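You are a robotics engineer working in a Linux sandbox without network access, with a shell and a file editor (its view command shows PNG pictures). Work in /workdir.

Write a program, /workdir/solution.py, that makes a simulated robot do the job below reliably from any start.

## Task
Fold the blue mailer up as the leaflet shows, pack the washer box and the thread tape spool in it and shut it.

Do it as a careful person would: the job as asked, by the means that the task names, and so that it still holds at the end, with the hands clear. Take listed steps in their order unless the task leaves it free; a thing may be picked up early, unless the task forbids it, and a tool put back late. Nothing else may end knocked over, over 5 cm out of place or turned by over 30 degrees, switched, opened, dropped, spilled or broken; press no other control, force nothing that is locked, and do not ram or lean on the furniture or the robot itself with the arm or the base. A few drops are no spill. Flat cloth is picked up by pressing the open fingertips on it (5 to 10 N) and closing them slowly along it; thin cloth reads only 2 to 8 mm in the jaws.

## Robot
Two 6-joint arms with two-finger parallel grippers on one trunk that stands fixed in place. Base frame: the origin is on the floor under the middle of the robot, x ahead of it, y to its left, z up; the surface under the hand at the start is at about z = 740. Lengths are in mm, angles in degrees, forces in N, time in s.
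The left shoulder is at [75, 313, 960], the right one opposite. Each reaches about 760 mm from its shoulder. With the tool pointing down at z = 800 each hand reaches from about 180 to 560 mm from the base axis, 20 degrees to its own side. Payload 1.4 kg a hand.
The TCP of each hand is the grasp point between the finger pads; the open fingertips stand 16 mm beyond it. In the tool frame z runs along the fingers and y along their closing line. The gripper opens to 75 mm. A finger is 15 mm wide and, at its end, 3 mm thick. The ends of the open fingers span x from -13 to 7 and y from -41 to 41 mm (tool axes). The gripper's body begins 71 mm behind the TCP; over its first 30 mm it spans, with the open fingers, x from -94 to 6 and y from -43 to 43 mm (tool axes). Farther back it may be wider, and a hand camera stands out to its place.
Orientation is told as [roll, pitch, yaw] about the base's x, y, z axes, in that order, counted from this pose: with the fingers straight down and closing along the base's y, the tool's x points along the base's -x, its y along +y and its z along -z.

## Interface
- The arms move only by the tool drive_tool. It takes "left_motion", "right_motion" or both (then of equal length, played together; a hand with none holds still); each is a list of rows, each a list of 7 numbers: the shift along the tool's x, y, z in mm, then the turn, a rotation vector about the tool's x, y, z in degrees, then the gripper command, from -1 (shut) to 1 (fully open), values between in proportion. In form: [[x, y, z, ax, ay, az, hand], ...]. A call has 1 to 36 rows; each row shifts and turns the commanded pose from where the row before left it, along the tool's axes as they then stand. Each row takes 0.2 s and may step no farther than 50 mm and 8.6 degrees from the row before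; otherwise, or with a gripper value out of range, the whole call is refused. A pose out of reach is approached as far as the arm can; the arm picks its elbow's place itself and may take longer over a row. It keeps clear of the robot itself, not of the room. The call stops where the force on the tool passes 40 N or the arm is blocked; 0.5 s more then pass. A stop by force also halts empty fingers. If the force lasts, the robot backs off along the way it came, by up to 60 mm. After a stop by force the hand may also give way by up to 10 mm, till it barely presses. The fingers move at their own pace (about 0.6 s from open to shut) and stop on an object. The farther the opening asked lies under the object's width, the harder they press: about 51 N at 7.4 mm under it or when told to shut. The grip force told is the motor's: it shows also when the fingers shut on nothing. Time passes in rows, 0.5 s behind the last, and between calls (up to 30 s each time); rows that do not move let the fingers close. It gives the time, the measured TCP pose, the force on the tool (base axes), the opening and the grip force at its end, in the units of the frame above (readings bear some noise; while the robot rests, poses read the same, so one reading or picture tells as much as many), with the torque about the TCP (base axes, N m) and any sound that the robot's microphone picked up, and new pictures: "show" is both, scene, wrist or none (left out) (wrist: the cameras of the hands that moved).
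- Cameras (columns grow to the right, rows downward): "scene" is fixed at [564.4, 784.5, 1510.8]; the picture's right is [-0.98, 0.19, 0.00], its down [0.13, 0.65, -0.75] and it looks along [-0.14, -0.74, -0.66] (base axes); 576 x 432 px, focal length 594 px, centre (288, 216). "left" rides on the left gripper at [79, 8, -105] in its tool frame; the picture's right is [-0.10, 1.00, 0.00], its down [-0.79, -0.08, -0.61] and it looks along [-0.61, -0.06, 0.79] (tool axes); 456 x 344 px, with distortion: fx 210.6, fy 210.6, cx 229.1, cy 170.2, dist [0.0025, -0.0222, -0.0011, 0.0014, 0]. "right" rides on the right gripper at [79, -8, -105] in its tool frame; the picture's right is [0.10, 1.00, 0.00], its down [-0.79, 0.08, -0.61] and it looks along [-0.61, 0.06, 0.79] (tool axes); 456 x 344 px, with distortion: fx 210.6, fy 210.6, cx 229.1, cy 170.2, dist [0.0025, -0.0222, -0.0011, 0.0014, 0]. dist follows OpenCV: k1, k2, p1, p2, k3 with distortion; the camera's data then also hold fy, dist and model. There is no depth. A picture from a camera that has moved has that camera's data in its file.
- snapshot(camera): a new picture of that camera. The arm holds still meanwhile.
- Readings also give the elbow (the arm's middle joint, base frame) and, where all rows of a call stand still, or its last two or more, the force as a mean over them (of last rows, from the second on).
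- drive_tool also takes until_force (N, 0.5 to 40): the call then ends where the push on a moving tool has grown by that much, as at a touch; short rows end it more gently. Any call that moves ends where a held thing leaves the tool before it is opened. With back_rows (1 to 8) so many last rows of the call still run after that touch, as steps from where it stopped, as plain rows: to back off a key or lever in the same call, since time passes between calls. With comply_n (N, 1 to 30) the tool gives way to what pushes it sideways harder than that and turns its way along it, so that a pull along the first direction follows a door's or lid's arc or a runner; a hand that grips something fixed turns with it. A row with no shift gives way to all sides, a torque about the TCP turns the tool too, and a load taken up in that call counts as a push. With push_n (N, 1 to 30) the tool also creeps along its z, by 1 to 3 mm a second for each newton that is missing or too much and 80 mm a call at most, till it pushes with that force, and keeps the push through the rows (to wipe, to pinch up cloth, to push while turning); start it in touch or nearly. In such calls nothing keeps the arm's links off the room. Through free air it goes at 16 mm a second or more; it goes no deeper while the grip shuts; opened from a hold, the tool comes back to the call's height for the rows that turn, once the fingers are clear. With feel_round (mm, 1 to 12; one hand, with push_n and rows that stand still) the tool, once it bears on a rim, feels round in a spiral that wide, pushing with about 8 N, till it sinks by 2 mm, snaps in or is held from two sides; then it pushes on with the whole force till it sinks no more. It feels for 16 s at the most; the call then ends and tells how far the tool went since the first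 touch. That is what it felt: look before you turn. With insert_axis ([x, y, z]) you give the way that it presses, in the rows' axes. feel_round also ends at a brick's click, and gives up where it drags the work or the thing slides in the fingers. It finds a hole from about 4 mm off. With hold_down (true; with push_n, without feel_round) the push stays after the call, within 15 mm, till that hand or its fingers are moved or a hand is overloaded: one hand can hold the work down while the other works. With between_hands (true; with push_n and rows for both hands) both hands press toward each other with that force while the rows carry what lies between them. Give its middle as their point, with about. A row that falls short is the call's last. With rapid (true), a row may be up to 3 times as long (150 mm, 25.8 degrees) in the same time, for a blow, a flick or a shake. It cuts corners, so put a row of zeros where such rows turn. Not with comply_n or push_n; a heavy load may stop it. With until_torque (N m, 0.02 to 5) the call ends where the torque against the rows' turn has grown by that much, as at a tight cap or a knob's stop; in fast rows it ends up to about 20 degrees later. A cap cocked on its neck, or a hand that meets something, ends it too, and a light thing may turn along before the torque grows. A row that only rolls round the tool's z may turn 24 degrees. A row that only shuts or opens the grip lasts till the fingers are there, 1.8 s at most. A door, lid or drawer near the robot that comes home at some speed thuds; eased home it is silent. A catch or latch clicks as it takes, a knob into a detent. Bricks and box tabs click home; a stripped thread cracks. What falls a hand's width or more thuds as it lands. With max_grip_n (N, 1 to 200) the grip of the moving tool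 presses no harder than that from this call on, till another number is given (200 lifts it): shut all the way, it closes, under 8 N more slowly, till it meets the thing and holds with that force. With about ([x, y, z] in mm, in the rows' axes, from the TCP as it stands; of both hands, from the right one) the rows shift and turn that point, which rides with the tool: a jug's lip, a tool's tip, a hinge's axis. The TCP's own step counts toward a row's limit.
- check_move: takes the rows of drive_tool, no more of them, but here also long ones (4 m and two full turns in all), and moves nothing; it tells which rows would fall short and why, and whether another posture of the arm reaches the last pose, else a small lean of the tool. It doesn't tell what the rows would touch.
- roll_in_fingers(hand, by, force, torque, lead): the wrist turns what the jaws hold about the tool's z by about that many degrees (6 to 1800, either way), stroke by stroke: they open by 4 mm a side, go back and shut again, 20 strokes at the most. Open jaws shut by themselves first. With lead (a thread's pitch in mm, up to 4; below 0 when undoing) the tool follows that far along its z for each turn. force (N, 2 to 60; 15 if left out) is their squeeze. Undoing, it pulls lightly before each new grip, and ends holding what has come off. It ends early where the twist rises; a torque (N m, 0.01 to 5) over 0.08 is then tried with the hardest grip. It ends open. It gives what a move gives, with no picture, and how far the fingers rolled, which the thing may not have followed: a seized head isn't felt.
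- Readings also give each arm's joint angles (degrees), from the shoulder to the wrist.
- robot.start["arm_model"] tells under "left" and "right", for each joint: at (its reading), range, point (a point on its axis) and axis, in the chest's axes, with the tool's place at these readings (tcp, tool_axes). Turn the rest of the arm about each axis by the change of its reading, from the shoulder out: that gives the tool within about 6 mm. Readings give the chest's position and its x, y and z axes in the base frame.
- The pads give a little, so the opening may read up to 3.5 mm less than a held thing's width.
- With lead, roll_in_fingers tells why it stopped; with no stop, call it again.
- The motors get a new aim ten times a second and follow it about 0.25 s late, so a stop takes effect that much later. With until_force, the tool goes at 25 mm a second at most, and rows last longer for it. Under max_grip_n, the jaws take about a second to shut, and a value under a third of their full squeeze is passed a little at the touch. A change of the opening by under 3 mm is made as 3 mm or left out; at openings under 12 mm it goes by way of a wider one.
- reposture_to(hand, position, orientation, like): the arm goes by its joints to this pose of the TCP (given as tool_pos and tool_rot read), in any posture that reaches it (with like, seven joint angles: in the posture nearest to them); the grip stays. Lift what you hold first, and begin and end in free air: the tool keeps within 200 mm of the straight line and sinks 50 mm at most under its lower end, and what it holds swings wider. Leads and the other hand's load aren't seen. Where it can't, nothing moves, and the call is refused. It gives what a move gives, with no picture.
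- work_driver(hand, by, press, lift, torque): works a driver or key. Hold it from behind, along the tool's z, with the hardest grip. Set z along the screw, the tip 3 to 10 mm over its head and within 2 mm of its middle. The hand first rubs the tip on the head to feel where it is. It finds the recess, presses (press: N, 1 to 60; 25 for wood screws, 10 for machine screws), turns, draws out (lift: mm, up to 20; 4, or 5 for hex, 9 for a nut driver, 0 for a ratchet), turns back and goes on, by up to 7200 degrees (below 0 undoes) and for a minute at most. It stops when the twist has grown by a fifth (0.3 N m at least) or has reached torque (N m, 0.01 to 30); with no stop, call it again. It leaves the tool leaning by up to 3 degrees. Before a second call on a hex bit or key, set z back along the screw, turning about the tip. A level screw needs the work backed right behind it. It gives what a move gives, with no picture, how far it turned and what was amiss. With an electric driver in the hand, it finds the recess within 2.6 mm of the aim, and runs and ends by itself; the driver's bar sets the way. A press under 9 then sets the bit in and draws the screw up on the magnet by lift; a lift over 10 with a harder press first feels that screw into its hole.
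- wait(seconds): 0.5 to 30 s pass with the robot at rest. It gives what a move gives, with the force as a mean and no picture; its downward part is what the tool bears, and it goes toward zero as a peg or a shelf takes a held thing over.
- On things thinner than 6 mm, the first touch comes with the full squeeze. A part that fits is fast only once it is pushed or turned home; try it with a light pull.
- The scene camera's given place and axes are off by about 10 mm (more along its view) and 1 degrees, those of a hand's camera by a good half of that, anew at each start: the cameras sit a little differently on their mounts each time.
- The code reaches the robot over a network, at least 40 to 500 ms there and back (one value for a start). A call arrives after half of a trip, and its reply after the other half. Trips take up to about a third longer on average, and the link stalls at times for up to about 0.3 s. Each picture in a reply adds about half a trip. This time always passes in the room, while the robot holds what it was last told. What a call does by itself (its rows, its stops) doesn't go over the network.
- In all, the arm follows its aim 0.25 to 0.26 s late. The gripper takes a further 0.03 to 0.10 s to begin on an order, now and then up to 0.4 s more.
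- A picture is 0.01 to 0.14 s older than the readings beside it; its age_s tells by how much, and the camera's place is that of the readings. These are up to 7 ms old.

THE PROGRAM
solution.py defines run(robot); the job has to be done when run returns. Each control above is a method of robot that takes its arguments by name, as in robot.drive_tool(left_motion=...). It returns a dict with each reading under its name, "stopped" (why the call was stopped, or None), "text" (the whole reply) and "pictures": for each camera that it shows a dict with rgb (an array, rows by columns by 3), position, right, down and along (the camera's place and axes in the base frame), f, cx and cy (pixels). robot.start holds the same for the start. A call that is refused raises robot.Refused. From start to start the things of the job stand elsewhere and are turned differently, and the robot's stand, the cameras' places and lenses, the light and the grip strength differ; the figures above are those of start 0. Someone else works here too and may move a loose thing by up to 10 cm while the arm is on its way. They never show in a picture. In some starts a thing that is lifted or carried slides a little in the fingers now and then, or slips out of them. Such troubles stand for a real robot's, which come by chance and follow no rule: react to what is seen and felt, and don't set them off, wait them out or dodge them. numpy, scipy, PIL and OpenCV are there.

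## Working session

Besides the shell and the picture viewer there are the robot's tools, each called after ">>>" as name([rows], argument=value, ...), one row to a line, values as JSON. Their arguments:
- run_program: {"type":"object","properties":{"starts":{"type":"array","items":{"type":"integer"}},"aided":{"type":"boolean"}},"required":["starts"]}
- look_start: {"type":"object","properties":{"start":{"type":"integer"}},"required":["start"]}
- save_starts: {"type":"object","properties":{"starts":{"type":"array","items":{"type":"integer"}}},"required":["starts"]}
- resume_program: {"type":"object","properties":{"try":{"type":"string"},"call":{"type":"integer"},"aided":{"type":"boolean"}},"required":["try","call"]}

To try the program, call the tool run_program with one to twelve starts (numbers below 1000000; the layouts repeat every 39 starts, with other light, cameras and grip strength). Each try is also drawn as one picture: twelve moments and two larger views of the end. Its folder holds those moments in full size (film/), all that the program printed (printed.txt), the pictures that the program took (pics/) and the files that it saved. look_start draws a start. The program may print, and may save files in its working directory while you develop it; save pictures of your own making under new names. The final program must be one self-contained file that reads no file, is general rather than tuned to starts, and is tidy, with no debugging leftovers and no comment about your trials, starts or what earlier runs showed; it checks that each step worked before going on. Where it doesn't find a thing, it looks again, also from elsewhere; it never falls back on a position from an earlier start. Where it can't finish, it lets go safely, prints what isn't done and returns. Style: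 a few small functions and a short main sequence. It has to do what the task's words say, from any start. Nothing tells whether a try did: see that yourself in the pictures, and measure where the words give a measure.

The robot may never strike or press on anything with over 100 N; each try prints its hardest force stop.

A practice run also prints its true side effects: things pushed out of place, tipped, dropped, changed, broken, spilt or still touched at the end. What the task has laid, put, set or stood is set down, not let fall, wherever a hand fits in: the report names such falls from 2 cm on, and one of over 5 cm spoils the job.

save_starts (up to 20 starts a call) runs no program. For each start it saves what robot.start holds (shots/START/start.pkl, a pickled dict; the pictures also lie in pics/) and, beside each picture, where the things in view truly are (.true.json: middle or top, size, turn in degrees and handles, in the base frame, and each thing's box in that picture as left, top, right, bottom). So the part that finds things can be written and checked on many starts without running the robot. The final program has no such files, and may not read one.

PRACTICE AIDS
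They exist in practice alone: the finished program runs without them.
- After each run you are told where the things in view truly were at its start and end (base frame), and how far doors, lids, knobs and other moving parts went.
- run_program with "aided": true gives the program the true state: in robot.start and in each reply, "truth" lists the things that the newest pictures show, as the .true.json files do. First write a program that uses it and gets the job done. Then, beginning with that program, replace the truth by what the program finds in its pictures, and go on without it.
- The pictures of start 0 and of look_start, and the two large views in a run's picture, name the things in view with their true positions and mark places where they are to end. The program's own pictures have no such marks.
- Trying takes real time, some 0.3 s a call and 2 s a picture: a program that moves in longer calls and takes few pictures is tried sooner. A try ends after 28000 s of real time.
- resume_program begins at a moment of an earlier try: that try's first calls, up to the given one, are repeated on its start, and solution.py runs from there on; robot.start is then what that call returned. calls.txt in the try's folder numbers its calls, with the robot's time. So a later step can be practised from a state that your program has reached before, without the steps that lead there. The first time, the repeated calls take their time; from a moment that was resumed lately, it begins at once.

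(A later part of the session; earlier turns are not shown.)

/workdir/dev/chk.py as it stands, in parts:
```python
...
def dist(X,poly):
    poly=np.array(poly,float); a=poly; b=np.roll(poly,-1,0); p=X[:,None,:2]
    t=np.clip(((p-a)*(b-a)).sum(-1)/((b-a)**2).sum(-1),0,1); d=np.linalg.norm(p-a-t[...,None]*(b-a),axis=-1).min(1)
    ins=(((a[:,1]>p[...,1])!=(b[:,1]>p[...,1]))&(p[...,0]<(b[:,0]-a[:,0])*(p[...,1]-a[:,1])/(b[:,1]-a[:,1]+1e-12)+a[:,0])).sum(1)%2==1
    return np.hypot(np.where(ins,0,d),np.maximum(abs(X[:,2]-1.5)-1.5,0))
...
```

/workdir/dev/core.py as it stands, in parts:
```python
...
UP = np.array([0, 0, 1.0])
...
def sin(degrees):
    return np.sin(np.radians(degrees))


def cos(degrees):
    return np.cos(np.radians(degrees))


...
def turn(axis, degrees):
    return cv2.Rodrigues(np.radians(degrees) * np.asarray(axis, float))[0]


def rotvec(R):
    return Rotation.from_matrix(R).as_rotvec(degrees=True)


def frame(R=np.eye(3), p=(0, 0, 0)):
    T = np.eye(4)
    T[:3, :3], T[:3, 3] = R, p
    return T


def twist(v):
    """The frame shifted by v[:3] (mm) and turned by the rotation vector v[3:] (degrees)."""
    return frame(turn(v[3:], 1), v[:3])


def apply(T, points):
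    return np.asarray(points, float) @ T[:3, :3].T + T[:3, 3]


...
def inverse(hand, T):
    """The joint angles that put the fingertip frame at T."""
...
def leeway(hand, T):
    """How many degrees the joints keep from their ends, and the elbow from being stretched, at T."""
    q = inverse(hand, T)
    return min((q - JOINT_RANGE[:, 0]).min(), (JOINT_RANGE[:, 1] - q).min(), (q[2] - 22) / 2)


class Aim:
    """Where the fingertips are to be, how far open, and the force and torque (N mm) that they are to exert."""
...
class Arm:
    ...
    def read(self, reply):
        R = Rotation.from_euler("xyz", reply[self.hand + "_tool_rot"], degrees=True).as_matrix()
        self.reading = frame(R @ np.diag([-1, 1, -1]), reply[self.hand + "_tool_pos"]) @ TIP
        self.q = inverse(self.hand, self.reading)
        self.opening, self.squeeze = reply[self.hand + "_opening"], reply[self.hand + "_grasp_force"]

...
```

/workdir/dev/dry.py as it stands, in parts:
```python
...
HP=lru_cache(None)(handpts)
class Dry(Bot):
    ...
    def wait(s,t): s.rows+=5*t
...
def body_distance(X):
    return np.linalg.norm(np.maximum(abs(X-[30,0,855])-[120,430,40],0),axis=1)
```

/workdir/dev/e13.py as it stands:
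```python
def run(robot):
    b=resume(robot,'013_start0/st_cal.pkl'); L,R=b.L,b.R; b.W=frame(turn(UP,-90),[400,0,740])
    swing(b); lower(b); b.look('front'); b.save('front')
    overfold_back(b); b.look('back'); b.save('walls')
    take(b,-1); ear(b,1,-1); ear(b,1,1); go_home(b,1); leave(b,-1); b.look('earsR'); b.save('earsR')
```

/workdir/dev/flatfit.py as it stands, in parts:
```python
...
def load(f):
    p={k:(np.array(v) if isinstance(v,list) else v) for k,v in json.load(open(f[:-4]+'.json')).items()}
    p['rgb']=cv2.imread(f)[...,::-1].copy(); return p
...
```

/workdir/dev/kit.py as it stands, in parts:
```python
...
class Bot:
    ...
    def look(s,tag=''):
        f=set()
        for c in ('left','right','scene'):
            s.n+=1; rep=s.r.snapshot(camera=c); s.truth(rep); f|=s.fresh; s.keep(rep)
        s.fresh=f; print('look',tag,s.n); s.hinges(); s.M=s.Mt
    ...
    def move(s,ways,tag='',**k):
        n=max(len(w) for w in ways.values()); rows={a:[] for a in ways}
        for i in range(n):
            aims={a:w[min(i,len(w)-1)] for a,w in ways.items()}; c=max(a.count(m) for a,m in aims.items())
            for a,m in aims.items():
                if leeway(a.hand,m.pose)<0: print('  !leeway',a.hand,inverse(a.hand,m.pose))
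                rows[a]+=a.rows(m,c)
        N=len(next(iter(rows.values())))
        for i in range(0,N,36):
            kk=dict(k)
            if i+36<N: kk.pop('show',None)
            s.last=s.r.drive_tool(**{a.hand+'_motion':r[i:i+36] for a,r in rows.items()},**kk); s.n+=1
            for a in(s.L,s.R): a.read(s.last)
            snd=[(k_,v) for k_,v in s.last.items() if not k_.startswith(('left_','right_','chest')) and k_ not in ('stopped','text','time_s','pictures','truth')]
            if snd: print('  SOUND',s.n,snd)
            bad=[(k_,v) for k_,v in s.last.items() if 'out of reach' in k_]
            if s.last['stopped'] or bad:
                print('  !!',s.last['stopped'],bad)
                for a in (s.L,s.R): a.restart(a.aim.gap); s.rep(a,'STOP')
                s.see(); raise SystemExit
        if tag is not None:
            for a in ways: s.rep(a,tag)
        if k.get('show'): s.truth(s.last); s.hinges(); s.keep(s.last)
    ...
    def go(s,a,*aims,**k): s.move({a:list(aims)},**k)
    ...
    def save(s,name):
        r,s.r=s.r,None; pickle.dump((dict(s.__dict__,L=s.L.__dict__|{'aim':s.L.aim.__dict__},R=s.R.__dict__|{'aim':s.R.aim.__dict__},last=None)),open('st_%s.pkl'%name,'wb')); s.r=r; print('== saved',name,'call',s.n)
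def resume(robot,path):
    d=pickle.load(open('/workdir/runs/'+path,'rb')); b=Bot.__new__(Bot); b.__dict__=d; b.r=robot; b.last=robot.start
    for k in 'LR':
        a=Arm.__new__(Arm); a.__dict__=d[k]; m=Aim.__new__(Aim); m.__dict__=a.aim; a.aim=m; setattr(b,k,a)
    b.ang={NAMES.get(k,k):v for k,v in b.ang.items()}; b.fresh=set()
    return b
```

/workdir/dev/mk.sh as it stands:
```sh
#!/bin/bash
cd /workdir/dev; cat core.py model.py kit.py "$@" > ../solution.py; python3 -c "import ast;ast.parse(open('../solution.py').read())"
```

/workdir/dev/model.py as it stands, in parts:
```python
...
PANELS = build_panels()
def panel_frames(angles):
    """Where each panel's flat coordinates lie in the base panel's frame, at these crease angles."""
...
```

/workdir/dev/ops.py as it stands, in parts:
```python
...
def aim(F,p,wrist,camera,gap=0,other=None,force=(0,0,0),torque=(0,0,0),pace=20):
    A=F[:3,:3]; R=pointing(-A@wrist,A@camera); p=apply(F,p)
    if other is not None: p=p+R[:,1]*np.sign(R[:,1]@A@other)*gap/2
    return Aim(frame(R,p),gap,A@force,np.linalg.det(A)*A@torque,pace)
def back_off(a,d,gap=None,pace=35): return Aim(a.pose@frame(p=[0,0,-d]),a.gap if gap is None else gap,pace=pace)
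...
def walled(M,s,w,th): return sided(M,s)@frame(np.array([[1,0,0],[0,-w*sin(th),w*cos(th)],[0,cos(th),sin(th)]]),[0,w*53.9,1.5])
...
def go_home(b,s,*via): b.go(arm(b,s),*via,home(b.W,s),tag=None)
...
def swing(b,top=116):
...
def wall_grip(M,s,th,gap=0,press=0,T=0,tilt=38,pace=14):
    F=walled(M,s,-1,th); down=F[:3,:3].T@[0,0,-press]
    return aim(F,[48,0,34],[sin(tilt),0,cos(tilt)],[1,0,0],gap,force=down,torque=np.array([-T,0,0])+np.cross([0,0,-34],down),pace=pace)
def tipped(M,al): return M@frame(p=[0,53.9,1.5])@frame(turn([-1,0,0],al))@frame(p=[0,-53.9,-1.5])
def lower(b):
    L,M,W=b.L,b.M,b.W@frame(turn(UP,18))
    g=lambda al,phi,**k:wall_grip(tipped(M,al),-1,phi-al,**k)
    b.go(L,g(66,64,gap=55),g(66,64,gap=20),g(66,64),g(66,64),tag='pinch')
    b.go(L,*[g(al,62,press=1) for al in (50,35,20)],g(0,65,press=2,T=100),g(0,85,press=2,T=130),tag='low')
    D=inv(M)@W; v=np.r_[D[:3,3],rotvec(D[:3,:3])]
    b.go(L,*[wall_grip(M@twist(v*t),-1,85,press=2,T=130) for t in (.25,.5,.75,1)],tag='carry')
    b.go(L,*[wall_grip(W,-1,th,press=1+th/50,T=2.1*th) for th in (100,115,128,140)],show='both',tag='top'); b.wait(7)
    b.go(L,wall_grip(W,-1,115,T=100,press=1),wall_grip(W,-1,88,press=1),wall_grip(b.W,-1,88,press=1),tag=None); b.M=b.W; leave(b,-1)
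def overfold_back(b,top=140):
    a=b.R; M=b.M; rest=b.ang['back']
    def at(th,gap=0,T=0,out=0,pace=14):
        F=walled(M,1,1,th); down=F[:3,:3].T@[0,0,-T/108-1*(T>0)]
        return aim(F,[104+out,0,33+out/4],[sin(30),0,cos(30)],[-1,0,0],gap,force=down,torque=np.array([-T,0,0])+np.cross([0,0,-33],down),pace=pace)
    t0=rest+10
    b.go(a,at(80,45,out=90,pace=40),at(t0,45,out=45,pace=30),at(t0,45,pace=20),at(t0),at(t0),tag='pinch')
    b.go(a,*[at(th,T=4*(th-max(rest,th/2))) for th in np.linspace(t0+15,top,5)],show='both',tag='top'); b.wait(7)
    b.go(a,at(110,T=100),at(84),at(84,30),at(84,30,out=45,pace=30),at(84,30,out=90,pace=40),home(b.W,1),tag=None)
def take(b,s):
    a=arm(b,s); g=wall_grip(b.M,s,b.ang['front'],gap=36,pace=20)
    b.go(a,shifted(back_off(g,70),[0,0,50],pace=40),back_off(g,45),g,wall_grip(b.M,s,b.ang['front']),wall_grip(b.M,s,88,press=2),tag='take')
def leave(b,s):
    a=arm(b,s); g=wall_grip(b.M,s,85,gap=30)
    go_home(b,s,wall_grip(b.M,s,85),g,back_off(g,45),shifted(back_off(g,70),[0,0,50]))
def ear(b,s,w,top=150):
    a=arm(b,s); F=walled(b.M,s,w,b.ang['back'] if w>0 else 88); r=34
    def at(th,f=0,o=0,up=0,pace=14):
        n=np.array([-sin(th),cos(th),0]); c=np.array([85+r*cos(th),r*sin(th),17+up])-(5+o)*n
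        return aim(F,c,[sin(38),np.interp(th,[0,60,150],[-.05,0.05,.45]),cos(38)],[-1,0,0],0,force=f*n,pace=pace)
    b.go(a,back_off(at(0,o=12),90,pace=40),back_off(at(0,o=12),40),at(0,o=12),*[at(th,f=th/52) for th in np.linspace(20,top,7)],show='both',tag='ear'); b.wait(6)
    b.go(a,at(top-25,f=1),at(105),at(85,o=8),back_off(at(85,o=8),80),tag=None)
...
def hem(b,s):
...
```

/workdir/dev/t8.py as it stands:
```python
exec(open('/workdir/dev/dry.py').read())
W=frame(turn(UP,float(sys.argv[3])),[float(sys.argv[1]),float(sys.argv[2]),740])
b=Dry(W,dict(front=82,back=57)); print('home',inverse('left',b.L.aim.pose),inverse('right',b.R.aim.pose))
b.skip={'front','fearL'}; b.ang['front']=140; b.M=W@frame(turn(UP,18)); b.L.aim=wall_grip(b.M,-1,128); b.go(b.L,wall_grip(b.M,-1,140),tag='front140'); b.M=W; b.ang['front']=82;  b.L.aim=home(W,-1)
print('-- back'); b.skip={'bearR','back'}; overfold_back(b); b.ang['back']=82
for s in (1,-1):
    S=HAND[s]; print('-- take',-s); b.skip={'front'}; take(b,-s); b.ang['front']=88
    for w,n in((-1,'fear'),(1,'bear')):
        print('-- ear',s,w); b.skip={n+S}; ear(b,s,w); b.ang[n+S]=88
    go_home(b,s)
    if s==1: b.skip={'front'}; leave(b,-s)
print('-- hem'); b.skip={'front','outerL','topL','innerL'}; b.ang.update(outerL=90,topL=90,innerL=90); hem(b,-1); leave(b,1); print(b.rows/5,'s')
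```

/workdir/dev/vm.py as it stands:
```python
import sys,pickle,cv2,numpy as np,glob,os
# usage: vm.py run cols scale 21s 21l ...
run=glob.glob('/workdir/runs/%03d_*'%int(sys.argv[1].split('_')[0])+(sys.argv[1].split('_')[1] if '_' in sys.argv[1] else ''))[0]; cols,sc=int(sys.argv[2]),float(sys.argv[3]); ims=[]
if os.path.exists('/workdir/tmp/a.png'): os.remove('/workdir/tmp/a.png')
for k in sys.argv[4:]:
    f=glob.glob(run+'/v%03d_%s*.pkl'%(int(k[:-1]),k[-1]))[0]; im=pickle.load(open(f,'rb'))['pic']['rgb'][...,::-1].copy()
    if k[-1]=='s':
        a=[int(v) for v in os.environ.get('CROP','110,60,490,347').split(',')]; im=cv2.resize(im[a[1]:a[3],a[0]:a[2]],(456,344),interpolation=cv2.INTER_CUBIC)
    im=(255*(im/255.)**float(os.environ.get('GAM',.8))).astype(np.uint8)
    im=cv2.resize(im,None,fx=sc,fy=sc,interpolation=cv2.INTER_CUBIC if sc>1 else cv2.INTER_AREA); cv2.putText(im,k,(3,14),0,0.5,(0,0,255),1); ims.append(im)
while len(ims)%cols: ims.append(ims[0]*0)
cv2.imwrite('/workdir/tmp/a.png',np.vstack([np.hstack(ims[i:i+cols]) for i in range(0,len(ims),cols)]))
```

>>> resume_program(try="013_start0", call=20, aided=true)

```text
start 0: the program ran to its end; ended at 66 s after 8 calls; force stops 0; side effects: none; picture: runs/025_start0/film.png
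truly, at the start (base frame, mm): blue mailer middle [364.0, 16.0, 741.0], turned -137.0 degrees; washer box middle [567.0, 229.0, 749.0], turned -178.0 degrees; blue mailer inside top [366.0, 13.0, 743.0], turned -137.0 degrees; thread tape spool middle [633.0, 96.0, 748.0], turned 35.0 degrees; blue mailer right outer wall middle [278.0, -65.0, 741.0], turned to -0.0 degrees (shut 90.0, open 0.0); blue mailer right wall top middle [254.0, -87.0, 741.0], turned to 0.0 degrees (shut 90.0, open 0.0); blue mailer right front ear middle [229.0, 1.0, 741.0], turned to -0.0 degrees (shut 90.0, open 0.0); blue mailer right inner wall middle [231.0, -109.0, 741.0], turned to 0.0 degrees (shut 90.0, open 0.0); blue mailer right back ear middle [340.0, -118.0, 741.0], turned to 0.0 degrees (shut 90.0, open 0.0); blue mailer front wall middle [307.0, 76.0, 741.0], turned to -0.0 degrees (shut 90.0, open 0.0); blue mailer back wall middle [421.0, -45.0, 741.0], turned to -0.0 degrees (shut 90.0, open 0.0); blue mailer right lid wing middle [405.0, -172.0, 741.0], turned to 0.0 degrees (shut 90.0, open 0.0); blue mailer lid middle [476.0, -104.0, 741.0], turned to -0.0 degrees (shut 90.0, open 0.0); blue mailer left front ear middle [387.0, 149.0, 741.0], turned to -0.0 degrees (shut 90.0, open 0.0); blue mailer left outer wall middle [449.0, 96.0, 741.0], turned to -0.0 degrees (shut 90.0, open 0.0); blue mailer left back ear middle [499.0, 30.0, 741.0], turned to 0.0 degrees (shut 90.0, open 0.0)
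truly, at the end (base frame, mm): blue mailer middle [384.0, -4.0, 788.0], turned -138.0 degrees; washer box middle [567.0, 229.0, 749.0], turned -178.0 degrees; blue mailer inside top [387.0, -6.0, 786.0], turned -138.0 degrees; thread tape spool middle [633.0, 96.0, 748.0], turned 35.0 degrees; blue mailer front wall middle [357.0, 27.0, 860.0], turned to 1.4 degrees (shut 90.0, open 0.0); blue mailer left front ear middle [438.0, 99.0, 859.0], turned to -0.0 degrees (shut 90.0, open 0.0); blue mailer left outer wall middle [472.0, 75.0, 788.0], turned to 0.0 degrees (shut 90.0, open 0.0); blue mailer left wall top middle [496.0, 96.0, 788.0], turned to -0.0 degrees (shut 90.0, open 0.0); blue mailer right front ear middle [276.0, -46.0, 859.0], turned to -0.0 degrees (shut 90.0, open 0.0); blue mailer left inner wall middle [520.0, 117.0, 788.0], turned to -0.0 degrees (shut 90.0, open 0.0); blue mailer right wall top middle [273.0, -104.0, 788.0], turned to -0.0 degrees (shut 90.0, open 0.0); blue mailer right inner wall middle [249.0, -125.0, 788.0], turned to -0.0 degrees (shut 90.0, open 0.0); blue mailer back wall middle [422.0, -46.0, 742.0], turned to 59.0 degrees (shut 90.0, open 0.0); blue mailer left back ear middle [502.0, 28.0, 742.0], turned to 0.0 degrees (shut 90.0, open 0.0); blue mailer right outer wall middle [297.0, -82.0, 788.0], turned to -0.1 degrees (shut 90.0, open 0.0); blue mailer right lid wing middle [404.0, -172.0, 742.0], turned to 0.2 degrees (shut 90.0, open 0.0)
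truly, parts that move: blue mailer right outer wall turns from 90 (shut) to 0 (open) degrees: -0 at the start, -0.1 to 1 on the way, -0.1 at the end; blue mailer right wall top turns from 90 (shut) to 0 (open) degrees: 0 at the start, 0 to 0 on the way, -0 at the end; blue mailer right front ear turns from 90 (shut) to 0 (open) degrees: -0 at the start, -0 to -0 on the way, -0 at the end; blue mailer right inner wall turns from 90 (shut) to 0 (open) degrees: 0 at the start, 0 to 0 on the way, -0 at the end; blue mailer right back ear turns from 90 (shut) to 0 (open) degrees: 0 at the start, 0 to 0.2 on the way, 0.2 at the end; blue mailer front wall turns from 90 (shut) to 0 (open) degrees: -0 at the start, -0 to 4.1 on the way, 1.4 at the end; blue mailer back wall turns from 90 (shut) to 0 (open) degrees: -0 at the start, -0 to 113 on the way, 59 at the end; blue mailer right lid wing turns from 90 (shut) to 0 (open) degrees: 0 at the start, 0 to 0.2 on the way, 0.2 at the end
  SOUND 21 [("right joints allow a turn about the tool's z of", [150.0, -90.0])]
#21 hold r p [58.4 84.2  1.9] e [ 3.4  0.2 -3.1] r [ 1. -1.  0.] F [-0.2  0.4 -9.5] o 0.0 g 39.1
  SOUND 22 [("left joints allow a turn about the tool's z of", [20.0, -220.0])]
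  SOUND 23 [("left joints allow a turn about the tool's z of", [20.0, -220.0])]
#23 top l p [-49.2 135.2 144.9] e [-1.2 -1.6  0.4] r [-0.  0.  0.] F [ 0.1  1.8 -1.1] o 54.0 g 0.5
  SOUND 25 [("left joints allow a turn about the tool's z of", [20.0, -220.0])]
  SOUND 26 [("right joints allow a turn about the tool's z of", [110.0, -130.0])]
  !leeway left [  22.3   25.1  102.3   48.    45.3 -121.9]
  !leeway left [  22.3   25.1  102.3   48.    45.3 -121.9]
  !leeway left [  22.3   25.1  102.3   48.    45.3 -121.9]
  !leeway left [  22.3   25.1  102.3   48.    45.3 -121.9]
  SOUND 27 [('left hand out of reach, approached as far as the arm can', 'row 6 (row 6: joint 6 at its end (1 is at the shoulder); short by 7.0 mm and 6.0 degrees)'), ("left joints allow a turn about the tool's z of", [0.0, -240.0])]
  !! None [('left hand out of reach, approached as far as the arm can', 'row 6 (row 6: joint 6 at its end (1 is at the shoulder); short by 7.0 mm and 6.0 degrees)')]
#27 STOP l p [-45.8  -0.4 124.4] e [0. 0. 0.] r [0. 0. 0.] F [ 0.2  0.7 -1.2] o 54.0 g 0.1
#27 STOP r p [152.  140.7 150.4] e [0. 0. 0.] r [0. 0. 0.] F [-0.4 -0.7 -0.6] o 75.0 g 0.0
       back=59 [384.0, -4.0, 788.0] -138.0 59
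```

```bash
cd /workdir/dev
sed -i "s/not k_.startswith(('left_','right_','chest'))/not k_.startswith(('left','right','chest'))/" kit.py
python3 - <<'E'
import json,glob,numpy as np
for i in range(39):
    T={}
    for c in ('scene','left','right'):
        d=json.load(open('/workdir/shots/%d/pics/000_%s.true.json'%(i,c))); L=d if isinstance(d,list) else [v for v in d.values() if isinstance(v,list)][0]
        for t in L: T[t['name']]=t
    m=T.get('blue mailer'); f=lambda n:('(%d,%d)'%tuple(T[n]['centre'][:2])) if n in T else '?'
    print(i,f('blue mailer'),m and int(m['yaw']),m and int(.7071*(m['centre'][0]-m['centre'][1])),f('washer box'),f('thread tape spool'),end=' | ' if i%2==0 else '\n')
E
cat > t9.py <<'E'
exec(open('/workdir/dev/dry.py').read())
print()
for p in ((364,16),(280,-70),(460,-80),(350,-190)):
  for yaw in (-150,-135,-120):
    M=frame(turn(UP,yaw),[*p,740]); print(p,yaw,*[inverse('left',wall_grip(tipped(M,66),-1,-2,tilt=t).pose)[3:] for t in (0,20,38)],*[inverse('left',wall_grip(M,-1,65,tilt=t).pose)[3:] for t in (0,20,38)])
E
python3 t9.py
```

```text
0 (364,16) -137 246 (567,229) (633,96) | 1 (354,-14) -127 260 (596,192) (620,75)
2 (339,-33) -106 263 (510,216) (591,116) | 3 (441,-101) -108 383 (575,253) (660,172)
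4 (519,-269) 121 557 (595,117) (679,-20) | 5 (301,-83) -118 271 (473,161) (521,74)
6 (299,-219) -46 366 (492,168) (506,47) | 7 (354,-116) -115 332 (561,156) (671,116)
8 (454,-163) 119 436 (559,99) (618,-4) | 9 (386,10) -135 265 (566,293) (629,184)
10 (355,-5) -106 254 (520,244) (595,122) | 11 (315,-202) -135 365 (522,64) (559,-28)
12 (251,-128) -139 267 (430,102) (528,100) | 13 (313,-136) -72 317 (462,164) (561,83)
14 (286,-195) -156 340 (489,172) (529,52) | 15 (342,-252) -101 420 (477,71) (543,7)
16 (313,-158) -143 333 (473,117) (598,27) | 17 (330,-77) -124 287 (499,156) (537,76)
18 (421,-96) -135 365 (581,189) (665,78) | 19 (378,-156) -104 377 (542,63) (667,50)
20 (359,-55) -130 292 (575,137) (627,17) | 21 (360,-64) -157 299 (484,232) (549,150)
22 (244,-131) -135 265 (404,137) (488,42) | 23 (378,15) -136 256 (581,196) (658,96)
24 (295,-96) -130 276 (470,124) (530,-3) | 25 (386,-27) -100 292 (524,259) (589,122)
26 (530,16) 140 363 (545,233) (647,142) | 27 (294,-46) -122 240 (424,176) (514,58)
28 (277,-183) -124 325 (420,78) (492,35) | 29 (482,-197) -167 480 (586,65) (645,-26)
30 (416,-2) -166 295 (624,252) (690,181) | 31 (354,-127) -173 340 (492,89) (602,-34)
32 (312,-102) -172 292 (504,159) (612,76) | 33 (437,83) -90 250 (489,586) (429,409)
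34 (306,-292) -122 422 (435,47) (553,10) | 35 (297,-203) -148 353 (425,130) (554,86)
36 (421,-81) -70 354 (493,200) (637,143) | 37 (244,-131) -135 265 (383,83) (488,42)
38 (322,-199) -130 368 (488,138) (595,34) | 
(364, 16) -150 [  25.   81. -110.] [  42.   60. -123.] [  67.   46. -140.] [  -0.   79. -114.] [  22.   59. -130.] [  49.   48. -148.]
(364, 16) -135 [ 23.  89. -93.] [  30.   64. -104.] [  45.   45. -119.] [ -4.  88. -93.] [   6.   64. -107.] [  25.   46. -125.]
(364, 16) -120 [ 24.  97. -76.] [ 21.  72. -86.] [ 25.  50. -97.] [ -2.  98. -73.] [ -6.  72. -85.] [ -1.  49. -98.]
(280, -70) -150 [ 23.  89. -91.] [  30.   65. -102.] [  44.   46. -116.] [ -3.  89. -92.] [   6.   64. -105.] [  23.   46. -121.]
(280, -70) -135 [ 25.  97. -75.] [ 21.  73. -84.] [ 23.  51. -94.] [ -1.  99. -71.] [ -6.  73. -83.] [ -3.  50. -95.]
(280, -70) -120 [ 29. 105. -57.] [ 16.  83. -67.] [  8.  60. -73.] [  7. 106. -51.] [-11.  85. -61.] [-24.  62. -70.]
(460, -80) -150 [  39.   81. -108.] [  59.   61. -118.] [  94.   45. -132.] [  14.   81. -111.] [  35.   60. -122.] [  64.   46. -138.]
(460, -80) -135 [ 36.  89. -92.] [  43.   66. -100.] [  57.   46. -111.] [ 11.  89. -92.] [  18.   65. -102.] [  33.   46. -114.]
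(460, -80) -120 [ 38.  97. -76.] [ 32.  73. -83.] [ 32.  52. -89.] [ 13.  97. -74.] [  7.  74. -82.] [  7.  52. -89.]
(350, -190) -150 [ 39.  89. -91.] [ 45.  66. -99.] [  59.   47. -109.] [ 13.  89. -91.] [  20.   66. -100.] [  34.   47. -111.]
(350, -190) -135 [ 41.  97. -75.] [ 34.  74. -82.] [ 33.  53. -88.] [ 16.  98. -73.] [  9.  75. -80.] [  8.  53. -87.]
(350, -190) -120 [ 47. 104. -59.] [ 28.  83. -66.] [ 16.  63. -69.] [ 23. 105. -55.] [  4.  85. -62.] [-10.  64. -66.]
```

```bash
cd /workdir/dev
python3 - <<'E'
s=open('ops.py').read()
a=s.index('def lower'); e=s.index('def overfold_back')
s=s[:a]+'''def lower(b,tilt=24):
    L,M,W=b.L,b.M,b.W@frame(turn(UP,24)); G=lambda M,th,**k:wall_grip(M,-1,th,tilt=tilt,**k)
    g=lambda al,phi,**k:G(tipped(M,al),phi-al,**k)
    b.go(L,g(66,64,gap=55),g(66,64,gap=20),g(66,64),g(66,64),tag='pinch')
    b.go(L,*[g(al,62,press=1) for al in (50,35,20)],g(0,65,press=2,T=100),g(0,85,press=2,T=130),tag='low')
    D=inv(M)@W; v=np.r_[D[:3,3],rotvec(D[:3,:3])]
    b.go(L,*[G(M@twist(v*t),85,press=2,T=130) for t in (.25,.5,.75,1)],tag='carry')
    b.go(L,*[G(W,th,press=1+th/50,T=2.1*th) for th in (100,115,128,140)],show='both',tag='top'); b.wait(7)
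    b.go(L,G(W,115,T=100,press=1),G(W,88,press=1),G(b.W,88,press=1),G(b.W,85),G(b.W,85,gap=30),tag=None); b.M=b.W; leave(b,-1)
'''+s[e:]
s=s.replace("go_home(b,s,wall_grip(b.M,s,85),g,back_off(g,45)","go_home(b,s,Aim(a.aim.pose),Aim(a.aim.pose,30),back_off(g,45)")
open('ops.py','w').write(s)
E
cat > t9.py <<'E'
exec(open('/workdir/dev/dry.py').read())
b=Dry(frame(turn(UP,-137),[364,16,740]),{},W); b.skip=set(PANELS); swing(b); lower(b)
E
python3 t9.py | sed 's/[a-z]*:[a-su-z][a-zA-Z]*=[^ ]*//g; s/  */ /g'; ./mk.sh ops.py e13.py
```

```text
hold r 
top l body=18@3.0 fing:table=-9@3.3 other=43@14.0
- l other=52@0.3
- r 
pinch l J6=9@1.0
low l J6=4@4.0
carry l 
top l 
- l 
- l 
```

>>> resume_program(try="013_start0", call=20, aided=true)

```text
start 0: the program ran to its end; ended at 98 s after 18 calls; force stops 0; side effects: none; picture: runs/026_start0/film.png
truly, at the start (base frame, mm): blue mailer middle [364.0, 16.0, 741.0], turned -137.0 degrees; washer box middle [567.0, 229.0, 749.0], turned -178.0 degrees; blue mailer inside top [366.0, 13.0, 743.0], turned -137.0 degrees; thread tape spool middle [633.0, 96.0, 748.0], turned 35.0 degrees; blue mailer right outer wall middle [278.0, -65.0, 741.0], turned to -0.0 degrees (shut 90.0, open 0.0); blue mailer right wall top middle [254.0, -87.0, 741.0], turned to 0.0 degrees (shut 90.0, open 0.0); blue mailer right front ear middle [229.0, 1.0, 741.0], turned to -0.0 degrees (shut 90.0, open 0.0); blue mailer right inner wall middle [231.0, -109.0, 741.0], turned to 0.0 degrees (shut 90.0, open 0.0); blue mailer right back ear middle [340.0, -118.0, 741.0], turned to 0.0 degrees (shut 90.0, open 0.0); blue mailer front wall middle [307.0, 76.0, 741.0], turned to -0.0 degrees (shut 90.0, open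 0.0); blue mailer back wall middle [421.0, -45.0, 741.0], turned to -0.0 degrees (shut 90.0, open 0.0); blue mailer right lid wing middle [405.0, -172.0, 741.0], turned to 0.0 degrees (shut 90.0, open 0.0); blue mailer lid middle [476.0, -104.0, 741.0], turned to -0.0 degrees (shut 90.0, open 0.0); blue mailer left front ear middle [387.0, 149.0, 741.0], turned to -0.0 degrees (shut 90.0, open 0.0); blue mailer left outer wall middle [449.0, 96.0, 741.0], turned to -0.0 degrees (shut 90.0, open 0.0); blue mailer left back ear middle [499.0, 30.0, 741.0], turned to 0.0 degrees (shut 90.0, open 0.0)
truly, at the end (base frame, mm): blue mailer middle [401.0, 6.0, 741.0], turned -90.0 degrees; washer box middle [567.0, 229.0, 749.0], turned -178.0 degrees; blue mailer inside top [405.0, 6.0, 743.0], turned -90.0 degrees; thread tape spool middle [633.0, 96.0, 748.0], turned 35.0 degrees; blue mailer right back ear middle [474.0, -103.0, 762.0], turned to 0.2 degrees (shut 90.0, open 0.0); blue mailer right lid wing middle [531.0, -92.0, 822.0], turned to 0.2 degrees (shut 90.0, open 0.0); blue mailer right inner wall middle [401.0, -176.0, 742.0], turned to -0.0 degrees (shut 90.0, open 0.0); blue mailer right wall top middle [401.0, -144.0, 742.0], turned to 0.0 degrees (shut 90.0, open 0.0); blue mailer right outer wall middle [401.0, -112.0, 742.0], turned to 0.4 degrees (shut 90.0, open 0.0); blue mailer left front ear middle [341.0, 114.0, 769.0], turned to -1.2 degrees (shut 90.0, open 0.0); blue mailer left inner wall middle [400.0, 187.0, 742.0], turned to -0.0 degrees (shut 90.0, open 0.0); blue mailer right front ear middle [342.0, -103.0, 769.0], turned to -1.2 degrees (shut 90.0, open 0.0); blue mailer left wall top middle [400.0, 156.0, 742.0], turned to -0.0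 degrees (shut 90.0, open 0.0); blue mailer left outer wall middle [400.0, 123.0, 742.0], turned to 0.3 degrees (shut 90.0, open 0.0); blue mailer back wall middle [475.0, 6.0, 763.0], turned to 47.1 degrees (shut 90.0, open 0.0); blue mailer lid middle [531.0, 6.0, 822.0], turned to -1.2 degrees (shut 90.0, open 0.0)
truly, parts that move: blue mailer right outer wall turns from 90 (shut) to 0 (open) degrees: -0 at the start, -0.1 to 1 on the way, 0.4 at the end; blue mailer right wall top turns from 90 (shut) to 0 (open) degrees: 0 at the start, 0 to 0 on the way, 0 at the end; blue mailer right front ear turns from 90 (shut) to 0 (open) degrees: -0 at the start, -3.2 to -0 on the way, -1.2 at the end; blue mailer right inner wall turns from 90 (shut) to 0 (open) degrees: 0 at the start, 0 to 0 on the way, -0 at the end; blue mailer right back ear turns from 90 (shut) to 0 (open) degrees: 0 at the start, 0 to 0.2 on the way, 0.2 at the end; blue mailer front wall turns from 90 (shut) to 0 (open) degrees: -0 at the start, -0 to 137.1 on the way, 80.6 at the end; blue mailer back wall turns from 90 (shut) to 0 (open) degrees: -0 at the start, -0 to 113 on the way, 47.1 at the end; blue mailer right lid wing turns from 90 (shut) to 0 (open) degrees: 0 at the start, 0 to 0.2 on the way, 0.2 at the end
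#21 hold r p [58.4 84.2  1.9] e [ 3.4  0.2 -3.1] r [ 1. -1.  0.] F [-0.2  0.4 -9.5] o 0.0 g 39.1
#23 top l p [-49.2 135.2 144.9] e [-1.2 -1.6  0.4] r [-0.  0.  0.] F [ 0.1  1.8 -1.1] o 54.0 g 0.5
#27 pinch l p [-46.7  -4.3 130.7] e [1.3 0.5 0.2] r [-0.  0.  0.] F [-0.3 -0.9  1.7] o 2.5 g 51.1
#28 low l p [-46.8 -54.   35.5] e [1.2 2.8 0.1] r [ 1. -0. -1.] F [-0.3 -1.3 -2.1] o 2.5 g 51.0
#29 carry l p [ 22.6 -28.5  35. ] e [-0.1 -0.8 -0.4] r [-0. -0. -1.] F [ 0.4 -0.3 -1.6] o 2.5 g 51.7
#30 top l p [ -6.  -20.9  22.2] e [-1.3 -2.7 -1.1] r [ 0.  1. -1.] F [ 0.3 -0.4 -1.5] o 2.5 g 51.0
       back=40 front=137 [399.0, 5.0, 742.0] -67.0 1
look front 36
       back=40? front=81 [401.0, 6.0, 741.0] -90.0 0
== saved front call 36
  !leeway right [  3.1  92.4  13.8 112.5  58.   92.8]
  !leeway right [  8.2  93.2  13.8 109.   54.9  97.7]
  !leeway right [  8.2  93.2  13.8 109.   54.9  97.7]
  !leeway right [  8.2  93.2  13.8 109.   54.9  97.7]
  !! None [('right hand out of reach, approached as far as the arm can', 'row 18 (row 18: joint 4 at its end (1 is at the shoulder); short by 10.0 mm and 5.0 degrees)')]
#37 STOP l p [-183.8  -50.9  149.7] e [0. 0. 0.] r [0. 0. 0.] F [ 0.8  0.4 -1.4] o 74.5 g 0.0
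#37 STOP r p [169.5  81.7  45. ] e [0. 0. 0.] r [0. 0. 0.] F [ 0.7 -0.1  0.5] o 44.2 g 0.0
       back=47 front=81? [401.0, 6.0, 741.0] -90.0 0
```

```bash
cd /workdir/dev
cat > t9.py <<'E'
exec(open('/workdir/dev/dry.py').read())
H=HP(3)
for x,h,tilt in ((48,34,24),(48,34,38),(68,34,30),(68,34,38),(68,30,46),(75,30,52)):
    a=aim(walled(W,-1,-1,138),[x,0,h],[sin(tilt),0,cos(tilt)],[1,0,0]); X=apply(a.pose,np.vstack(list(H.values())))
    for back in range(30,80):
        fr=panel_frames(dict(back=back))
        if min(dist(apply(inv(W@fr[n]),X),PANELS[n][3]).min() for n in ('lid','wingL','flap','back','bearL'))<3: break
    print(x,h,tilt,'back',back,'minz',X[:,2].min().round()-740)
for p in ((400,0),(400,-116)):
  for yaw in (-90,-100,-110):
    M=frame(turn(UP,yaw),[*p,740]); o=[]
    for th,out in ((57,45),(57,0),(66,45),(140,0)):
        a=aim(walled(M,1,1,th),[104+out,0,33+out/4],[sin(30),0,cos(30)],[-1,0,0]); o.append('%.0f'%leeway('right',a.pose))
    print(p,yaw,o,body_distance(apply(a.pose,np.vstack(list(H.values())))).min().round())
E
python3 t9.py
```

```text
48 34 24 back 48 minz 19.0
48 34 38 back 48 minz 18.0
68 34 30 back 52 minz 19.0
68 34 38 back 53 minz 18.0
68 30 46 back 56 minz 15.0
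75 30 52 back 57 minz 10.0
(400, 0) -90 ['-11', '-4', '11', '18'] 116.0
(400, 0) -100 ['13', '11', '16', '9'] 76.0
(400, 0) -110 ['9', '1', '6', '-2'] 39.0
(400, -116) -90 ['-25', '-14', '-1', '28'] 116.0
(400, -116) -100 ['-0', '6', '15', '15'] 76.0
(400, -116) -110 ['15', '20', '26', '-3'] 39.0
```

```bash
cd /workdir/dev
python3 - <<'E'
s=open('ops.py').read()
s=s.replace("b.go(L,G(W,115,T=100,press=1),G(W,88,press=1),G(b.W,88,press=1),G(b.W,85),G(b.W,85,gap=30),tag=None); b.M=b.W; leave(b,-1)","b.M=b.W@frame(turn(UP,-10)); b.go(L,G(W,115,T=100,press=1),G(W,88,press=1),G(b.M,88,press=1),G(b.M,85),tag=None); leave(b,-1)")
s=s.replace("wall_grip(b.M,s,88,press=2),tag='take')","wall_grip(b.M,s,88,press=1),wall_grip(b.W,s,88,press=2),tag='take'); b.M=b.W")
s=s.replace("rest=b.ang['back']\n","rest=max(b.ang['back'],47)\n")
open('ops.py','w').write(s)
E
cat > e14.py <<'E'
def run(robot):
    b=resume(robot,'026_start0/st_front.pkl'); L,R=b.L,b.R
    W=b.W; b.W=W@frame(turn(UP,-10)); take(b,-1); leave(b,-1); b.W=W; b.look()
    overfold_back(b); b.look('back'); b.save('walls')
    take(b,-1); ear(b,1,-1); ear(b,1,1); go_home(b,1); leave(b,-1); b.look('earsR'); b.save('earsR')
E
./mk.sh ops.py e14.py
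```

```text
(no output)
```

>>> resume_program(try="026_start0", call=36, aided=true)

```text
start 0: the program ran to its end; ended at 171 s after 24 calls; force stops 0; side effects: none; picture: runs/027_start0/film.png
truly, at the start (base frame, mm): blue mailer middle [364.0, 16.0, 741.0], turned -137.0 degrees; washer box middle [567.0, 229.0, 749.0], turned -178.0 degrees; blue mailer inside top [366.0, 13.0, 743.0], turned -137.0 degrees; thread tape spool middle [633.0, 96.0, 748.0], turned 35.0 degrees; blue mailer right outer wall middle [278.0, -65.0, 741.0], turned to -0.0 degrees (shut 90.0, open 0.0); blue mailer right wall top middle [254.0, -87.0, 741.0], turned to 0.0 degrees (shut 90.0, open 0.0); blue mailer right front ear middle [229.0, 1.0, 741.0], turned to -0.0 degrees (shut 90.0, open 0.0); blue mailer right inner wall middle [231.0, -109.0, 741.0], turned to 0.0 degrees (shut 90.0, open 0.0); blue mailer right back ear middle [340.0, -118.0, 741.0], turned to 0.0 degrees (shut 90.0, open 0.0); blue mailer front wall middle [307.0, 76.0, 741.0], turned to -0.0 degrees (shut 90.0, open 0.0); blue mailer back wall middle [421.0, -45.0, 741.0], turned to -0.0 degrees (shut 90.0, open 0.0); blue mailer right lid wing middle [405.0, -172.0, 741.0], turned to 0.0 degrees (shut 90.0, open 0.0); blue mailer lid middle [476.0, -104.0, 741.0], turned to -0.0 degrees (shut 90.0, open 0.0); blue mailer left front ear middle [387.0, 149.0, 741.0], turned to -0.0 degrees (shut 90.0, open 0.0); blue mailer left outer wall middle [449.0, 96.0, 741.0], turned to -0.0 degrees (shut 90.0, open 0.0); blue mailer left back ear middle [499.0, 30.0, 741.0], turned to 0.0 degrees (shut 90.0, open 0.0)
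truly, at the end (base frame, mm): blue mailer middle [400.0, 3.0, 741.0], turned -90.0 degrees; washer box middle [567.0, 229.0, 749.0], turned -178.0 degrees; blue mailer inside top [404.0, 3.0, 743.0], turned -90.0 degrees; thread tape spool middle [633.0, 96.0, 748.0], turned 35.0 degrees; blue mailer left front ear middle [342.0, 111.0, 769.0], turned to -1.1 degrees (shut 90.0, open 0.0); blue mailer left inner wall middle [401.0, 184.0, 742.0], turned to 0.2 degrees (shut 90.0, open 0.0); blue mailer right inner wall middle [400.0, -179.0, 743.0], turned to 0.2 degrees (shut 90.0, open 0.0); blue mailer left wall top middle [401.0, 152.0, 742.0], turned to 0.2 degrees (shut 90.0, open 0.0); blue mailer right front ear middle [365.0, -83.0, 773.0], turned to 88.8 degrees (shut 90.0, open 0.0); blue mailer right wall top middle [400.0, -147.0, 742.0], turned to 1.2 degrees (shut 90.0, open 0.0); blue mailer left outer wall middle [401.0, 120.0, 742.0], turned to 0.3 degrees (shut 90.0, open 0.0); blue mailer right outer wall middle [400.0, -115.0, 742.0], turned to 0.6 degrees (shut 90.0, open 0.0); blue mailer left lid wing middle [502.0, 100.0, 842.0], turned to 0.0 degrees (shut 90.0, open 0.0); blue mailer left back ear middle [467.0, 111.0, 766.0], turned to -1.2 degrees (shut 90.0, open 0.0); blue mailer right lid wing middle [502.0, -96.0, 842.0], turned to 0.2 degrees (shut 90.0, open 0.0); blue mailer right back ear middle [445.0, -84.0, 777.0], turned to 85.4 degrees (shut 90.0, open 0.0)
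truly, parts that move: blue mailer right outer wall turns from 90 (shut) to 0 (open) degrees: -0 at the start, -0.1 to 2.5 on the way, 0.6 at the end; blue mailer right wall top turns from 90 (shut) to 0 (open) degrees: 0 at the start, 0 to 1.3 on the way, 1.2 at the end; blue mailer right front ear turns from 90 (shut) to 0 (open) degrees: -0 at the start, -3.2 to 151.4 on the way, 88.8 at the end; blue mailer right inner wall turns from 90 (shut) to 0 (open) degrees: 0 at the start, 0 to 0.2 on the way, 0.2 at the end; blue mailer right back ear turns from 90 (shut) to 0 (open) degrees: 0 at the start, -3.5 to 145.5 on the way, 85.4 at the end; blue mailer front wall turns from 90 (shut) to 0 (open) degrees: -0 at the start, -0 to 137.1 on the way, 87.6 at the end; blue mailer back wall turns from 90 (shut) to 0 (open) degrees: -0 at the start, -0 to 137.2 on the way, 64.7 at the end; blue mailer right lid wing turns from 90 (shut) to 0 (open) degrees: 0 at the start, 0 to 0.2 on the way, 0.2 at the end
#37 take l p [-50.6 -46.8  34.9] e [ 0.2  0.1 -0.6] r [0. 0. 0.] F [-0.8 -0.4 -0.2] o 2.5 g 51.3
look  41
       back=40? front=81? [399.0, -3.0, 741.0] -100.0 0
#42 pinch r p [106.   68.   28.4] e [ 2.  -3.9 -0.8] r [-1.  0. -0.] F [-0.5 -0.1 -0.8] o 2.2 g 50.9
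#43 top r p [104.1  29.2  26.8] e [0.1 0.6 4.1] r [1. 1. 0.] F [-3.1  3.3 -6.1] o 2.2 g 51.2
       back=137 bearR=-3 front=80 [403.0, 3.0, 752.0] -101.0 5
look back 48
       back=137? front=80? [402.0, 3.0, 741.0] -97.0 0
== saved walls call 48
#49 take l p [-37.7 -60.6  37.1] e [0.  1.6 1.6] r [ 0. -0. -0.] F [ 0.6  0.2 -3.6] o 2.5 g 51.1
#50 ear r p [ 57.4 -41.2  18.9] e [-0.7 -8.  -0.4] r [-1. -0.  1.] F [-0.5 -1.2  0.8] o 0.0 g 39.3
       back=76 fearR=151 front=88 [401.0, 3.0, 741.0] -90.0 0
#53 ear r p [58.1 45.7 26.5] e [0.  8.2 3.2] r [ 2.  0. -0.] F [-1.4  1.3 -1. ] o 0.0 g 39.3
       back=65 bearR=145 fearR=89 front=88 [401.0, 2.0, 741.0] -90.0 0
look earsR 60
       back=65? bearR=85 fearR=89 front=88? [400.0, 3.0, 741.0] -90.0 0
== saved earsR call 60
```

```bash
cd /workdir/dev; ls ../runs/027_start0/*.pkl | xargs -n1 basename | tr '\n' ' '; CROP=170,110,430,306 python3 vm.py 27 3 1 50r 53r 53s 58l 59r 60s
```

```text
st_earsR.pkl st_walls.pkl v039_left.pkl v040_right.pkl v041_scene.pkl v043_right.pkl v043_scene.pkl v046_left.pkl v047_right.pkl v048_scene.pkl v050_right.pkl v050_scene.pkl v053_right.pkl v053_scene.pkl v058_left.pkl v059_right.pkl v060_scene.pkl 
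```

View /workdir/tmp/a.png

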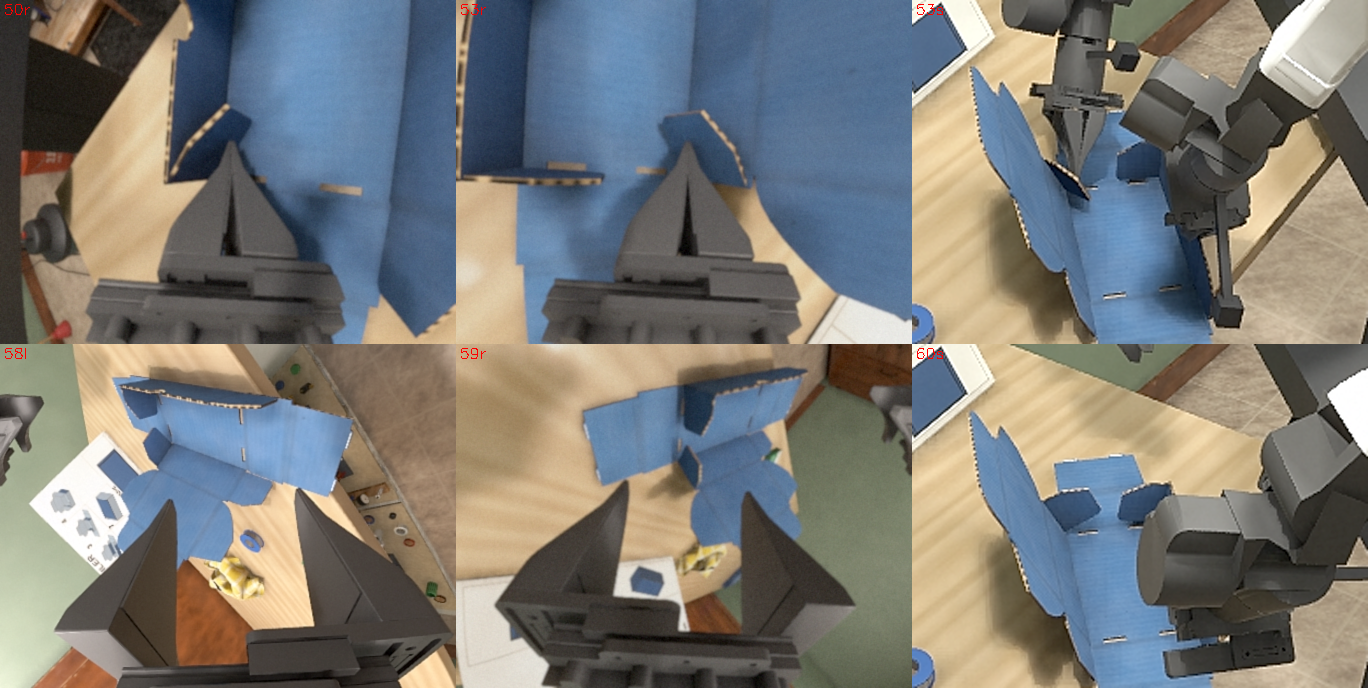

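```bash
cd /workdir/dev
python3 - <<'E'
s=open('ops.py').read()
s=s.replace("r=34\n","r=36\n").replace("r*sin(th),17+up])","r*sin(th),np.interp(th,[60,130],[17,17 if w<0 else 8])])")
s=s.replace("[sin(38),np.interp(th,[0,60,150],[-.05,0.05,.45]),cos(38)],[-1,0,0],0,force=f*n","[sin(35),np.interp(th,[0,60,150],[-.05,0.05,.45]),cos(35)],[-1,0,0],0,force=f*n-[0,0,f*.35*(th>95)]")
s=s.replace("f=th/52","f=th/62")
s=s.replace("show='both',tag='top'); b.wait(7)","show='both',tag='top'); b.wait(11)")
open('ops.py','w').write(s)
E
python3 t8.py 400 0 -90 | grep -v '^[a-z0-9-]* *[lr] *$' | grep -v '^roll1\|^pinch   l'
cat > e15.py <<'E'
def run(robot):
    b=resume(robot,'027_start0/st_walls.pkl'); L,R=b.L,b.R; b.ang['back']=77
    take(b,-1); ear(b,1,-1); b.ang['back']=77; ear(b,1,1); go_home(b,1); leave(b,-1); b.look('earsR'); b.ang.update(back=77,front=81)
    take(b,1); ear(b,-1,-1); b.ang['back']=77; ear(b,-1,1); go_home(b,-1); b.look('ears'); b.M=b.W; b.save('ears')
    hem(b,-1); leave(b,1); b.look('hemL'); b.save('hemL')
E
./mk.sh ops.py e15.py
```

```text
home [ -2.   8. 123.  36.  51.   7.] [ -2.   8. 123.  36.  51.   7.]
front140 l palm:back=8@1.0 palm:lid=0@1.0 palm:bearL=9@1.0 palm:wingL=1@1.0 cyl:wingL=0@1.0 wrist:lid=8@1.0 wrist:wingL=0@1.0
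-- back
top     r palm:table=8@5.0 palm:innerR=12@5.0 palm:fearR=8@5.0
-       r palm:table=6@0.2 palm:innerR=11@0.2 palm:fearR=11@0.2
-- take -1
-- ear 1 -1
ear     r J6=9@10.0
-       r J6=10@0.5
-- ear 1 1
ear     r J6=9@10.0 cam:wingR=10@4.0 other=60@10.0
-       r J6=10@0.5
-- take 1
-- ear -1 -1
ear     l J6=9@10.0
-       l J6=10@0.5
-- ear -1 1
ear     l J6=9@10.0 cam:wingL=10@4.0 other=60@10.0
-       l J6=10@0.5
-- hem
107.6 s
```

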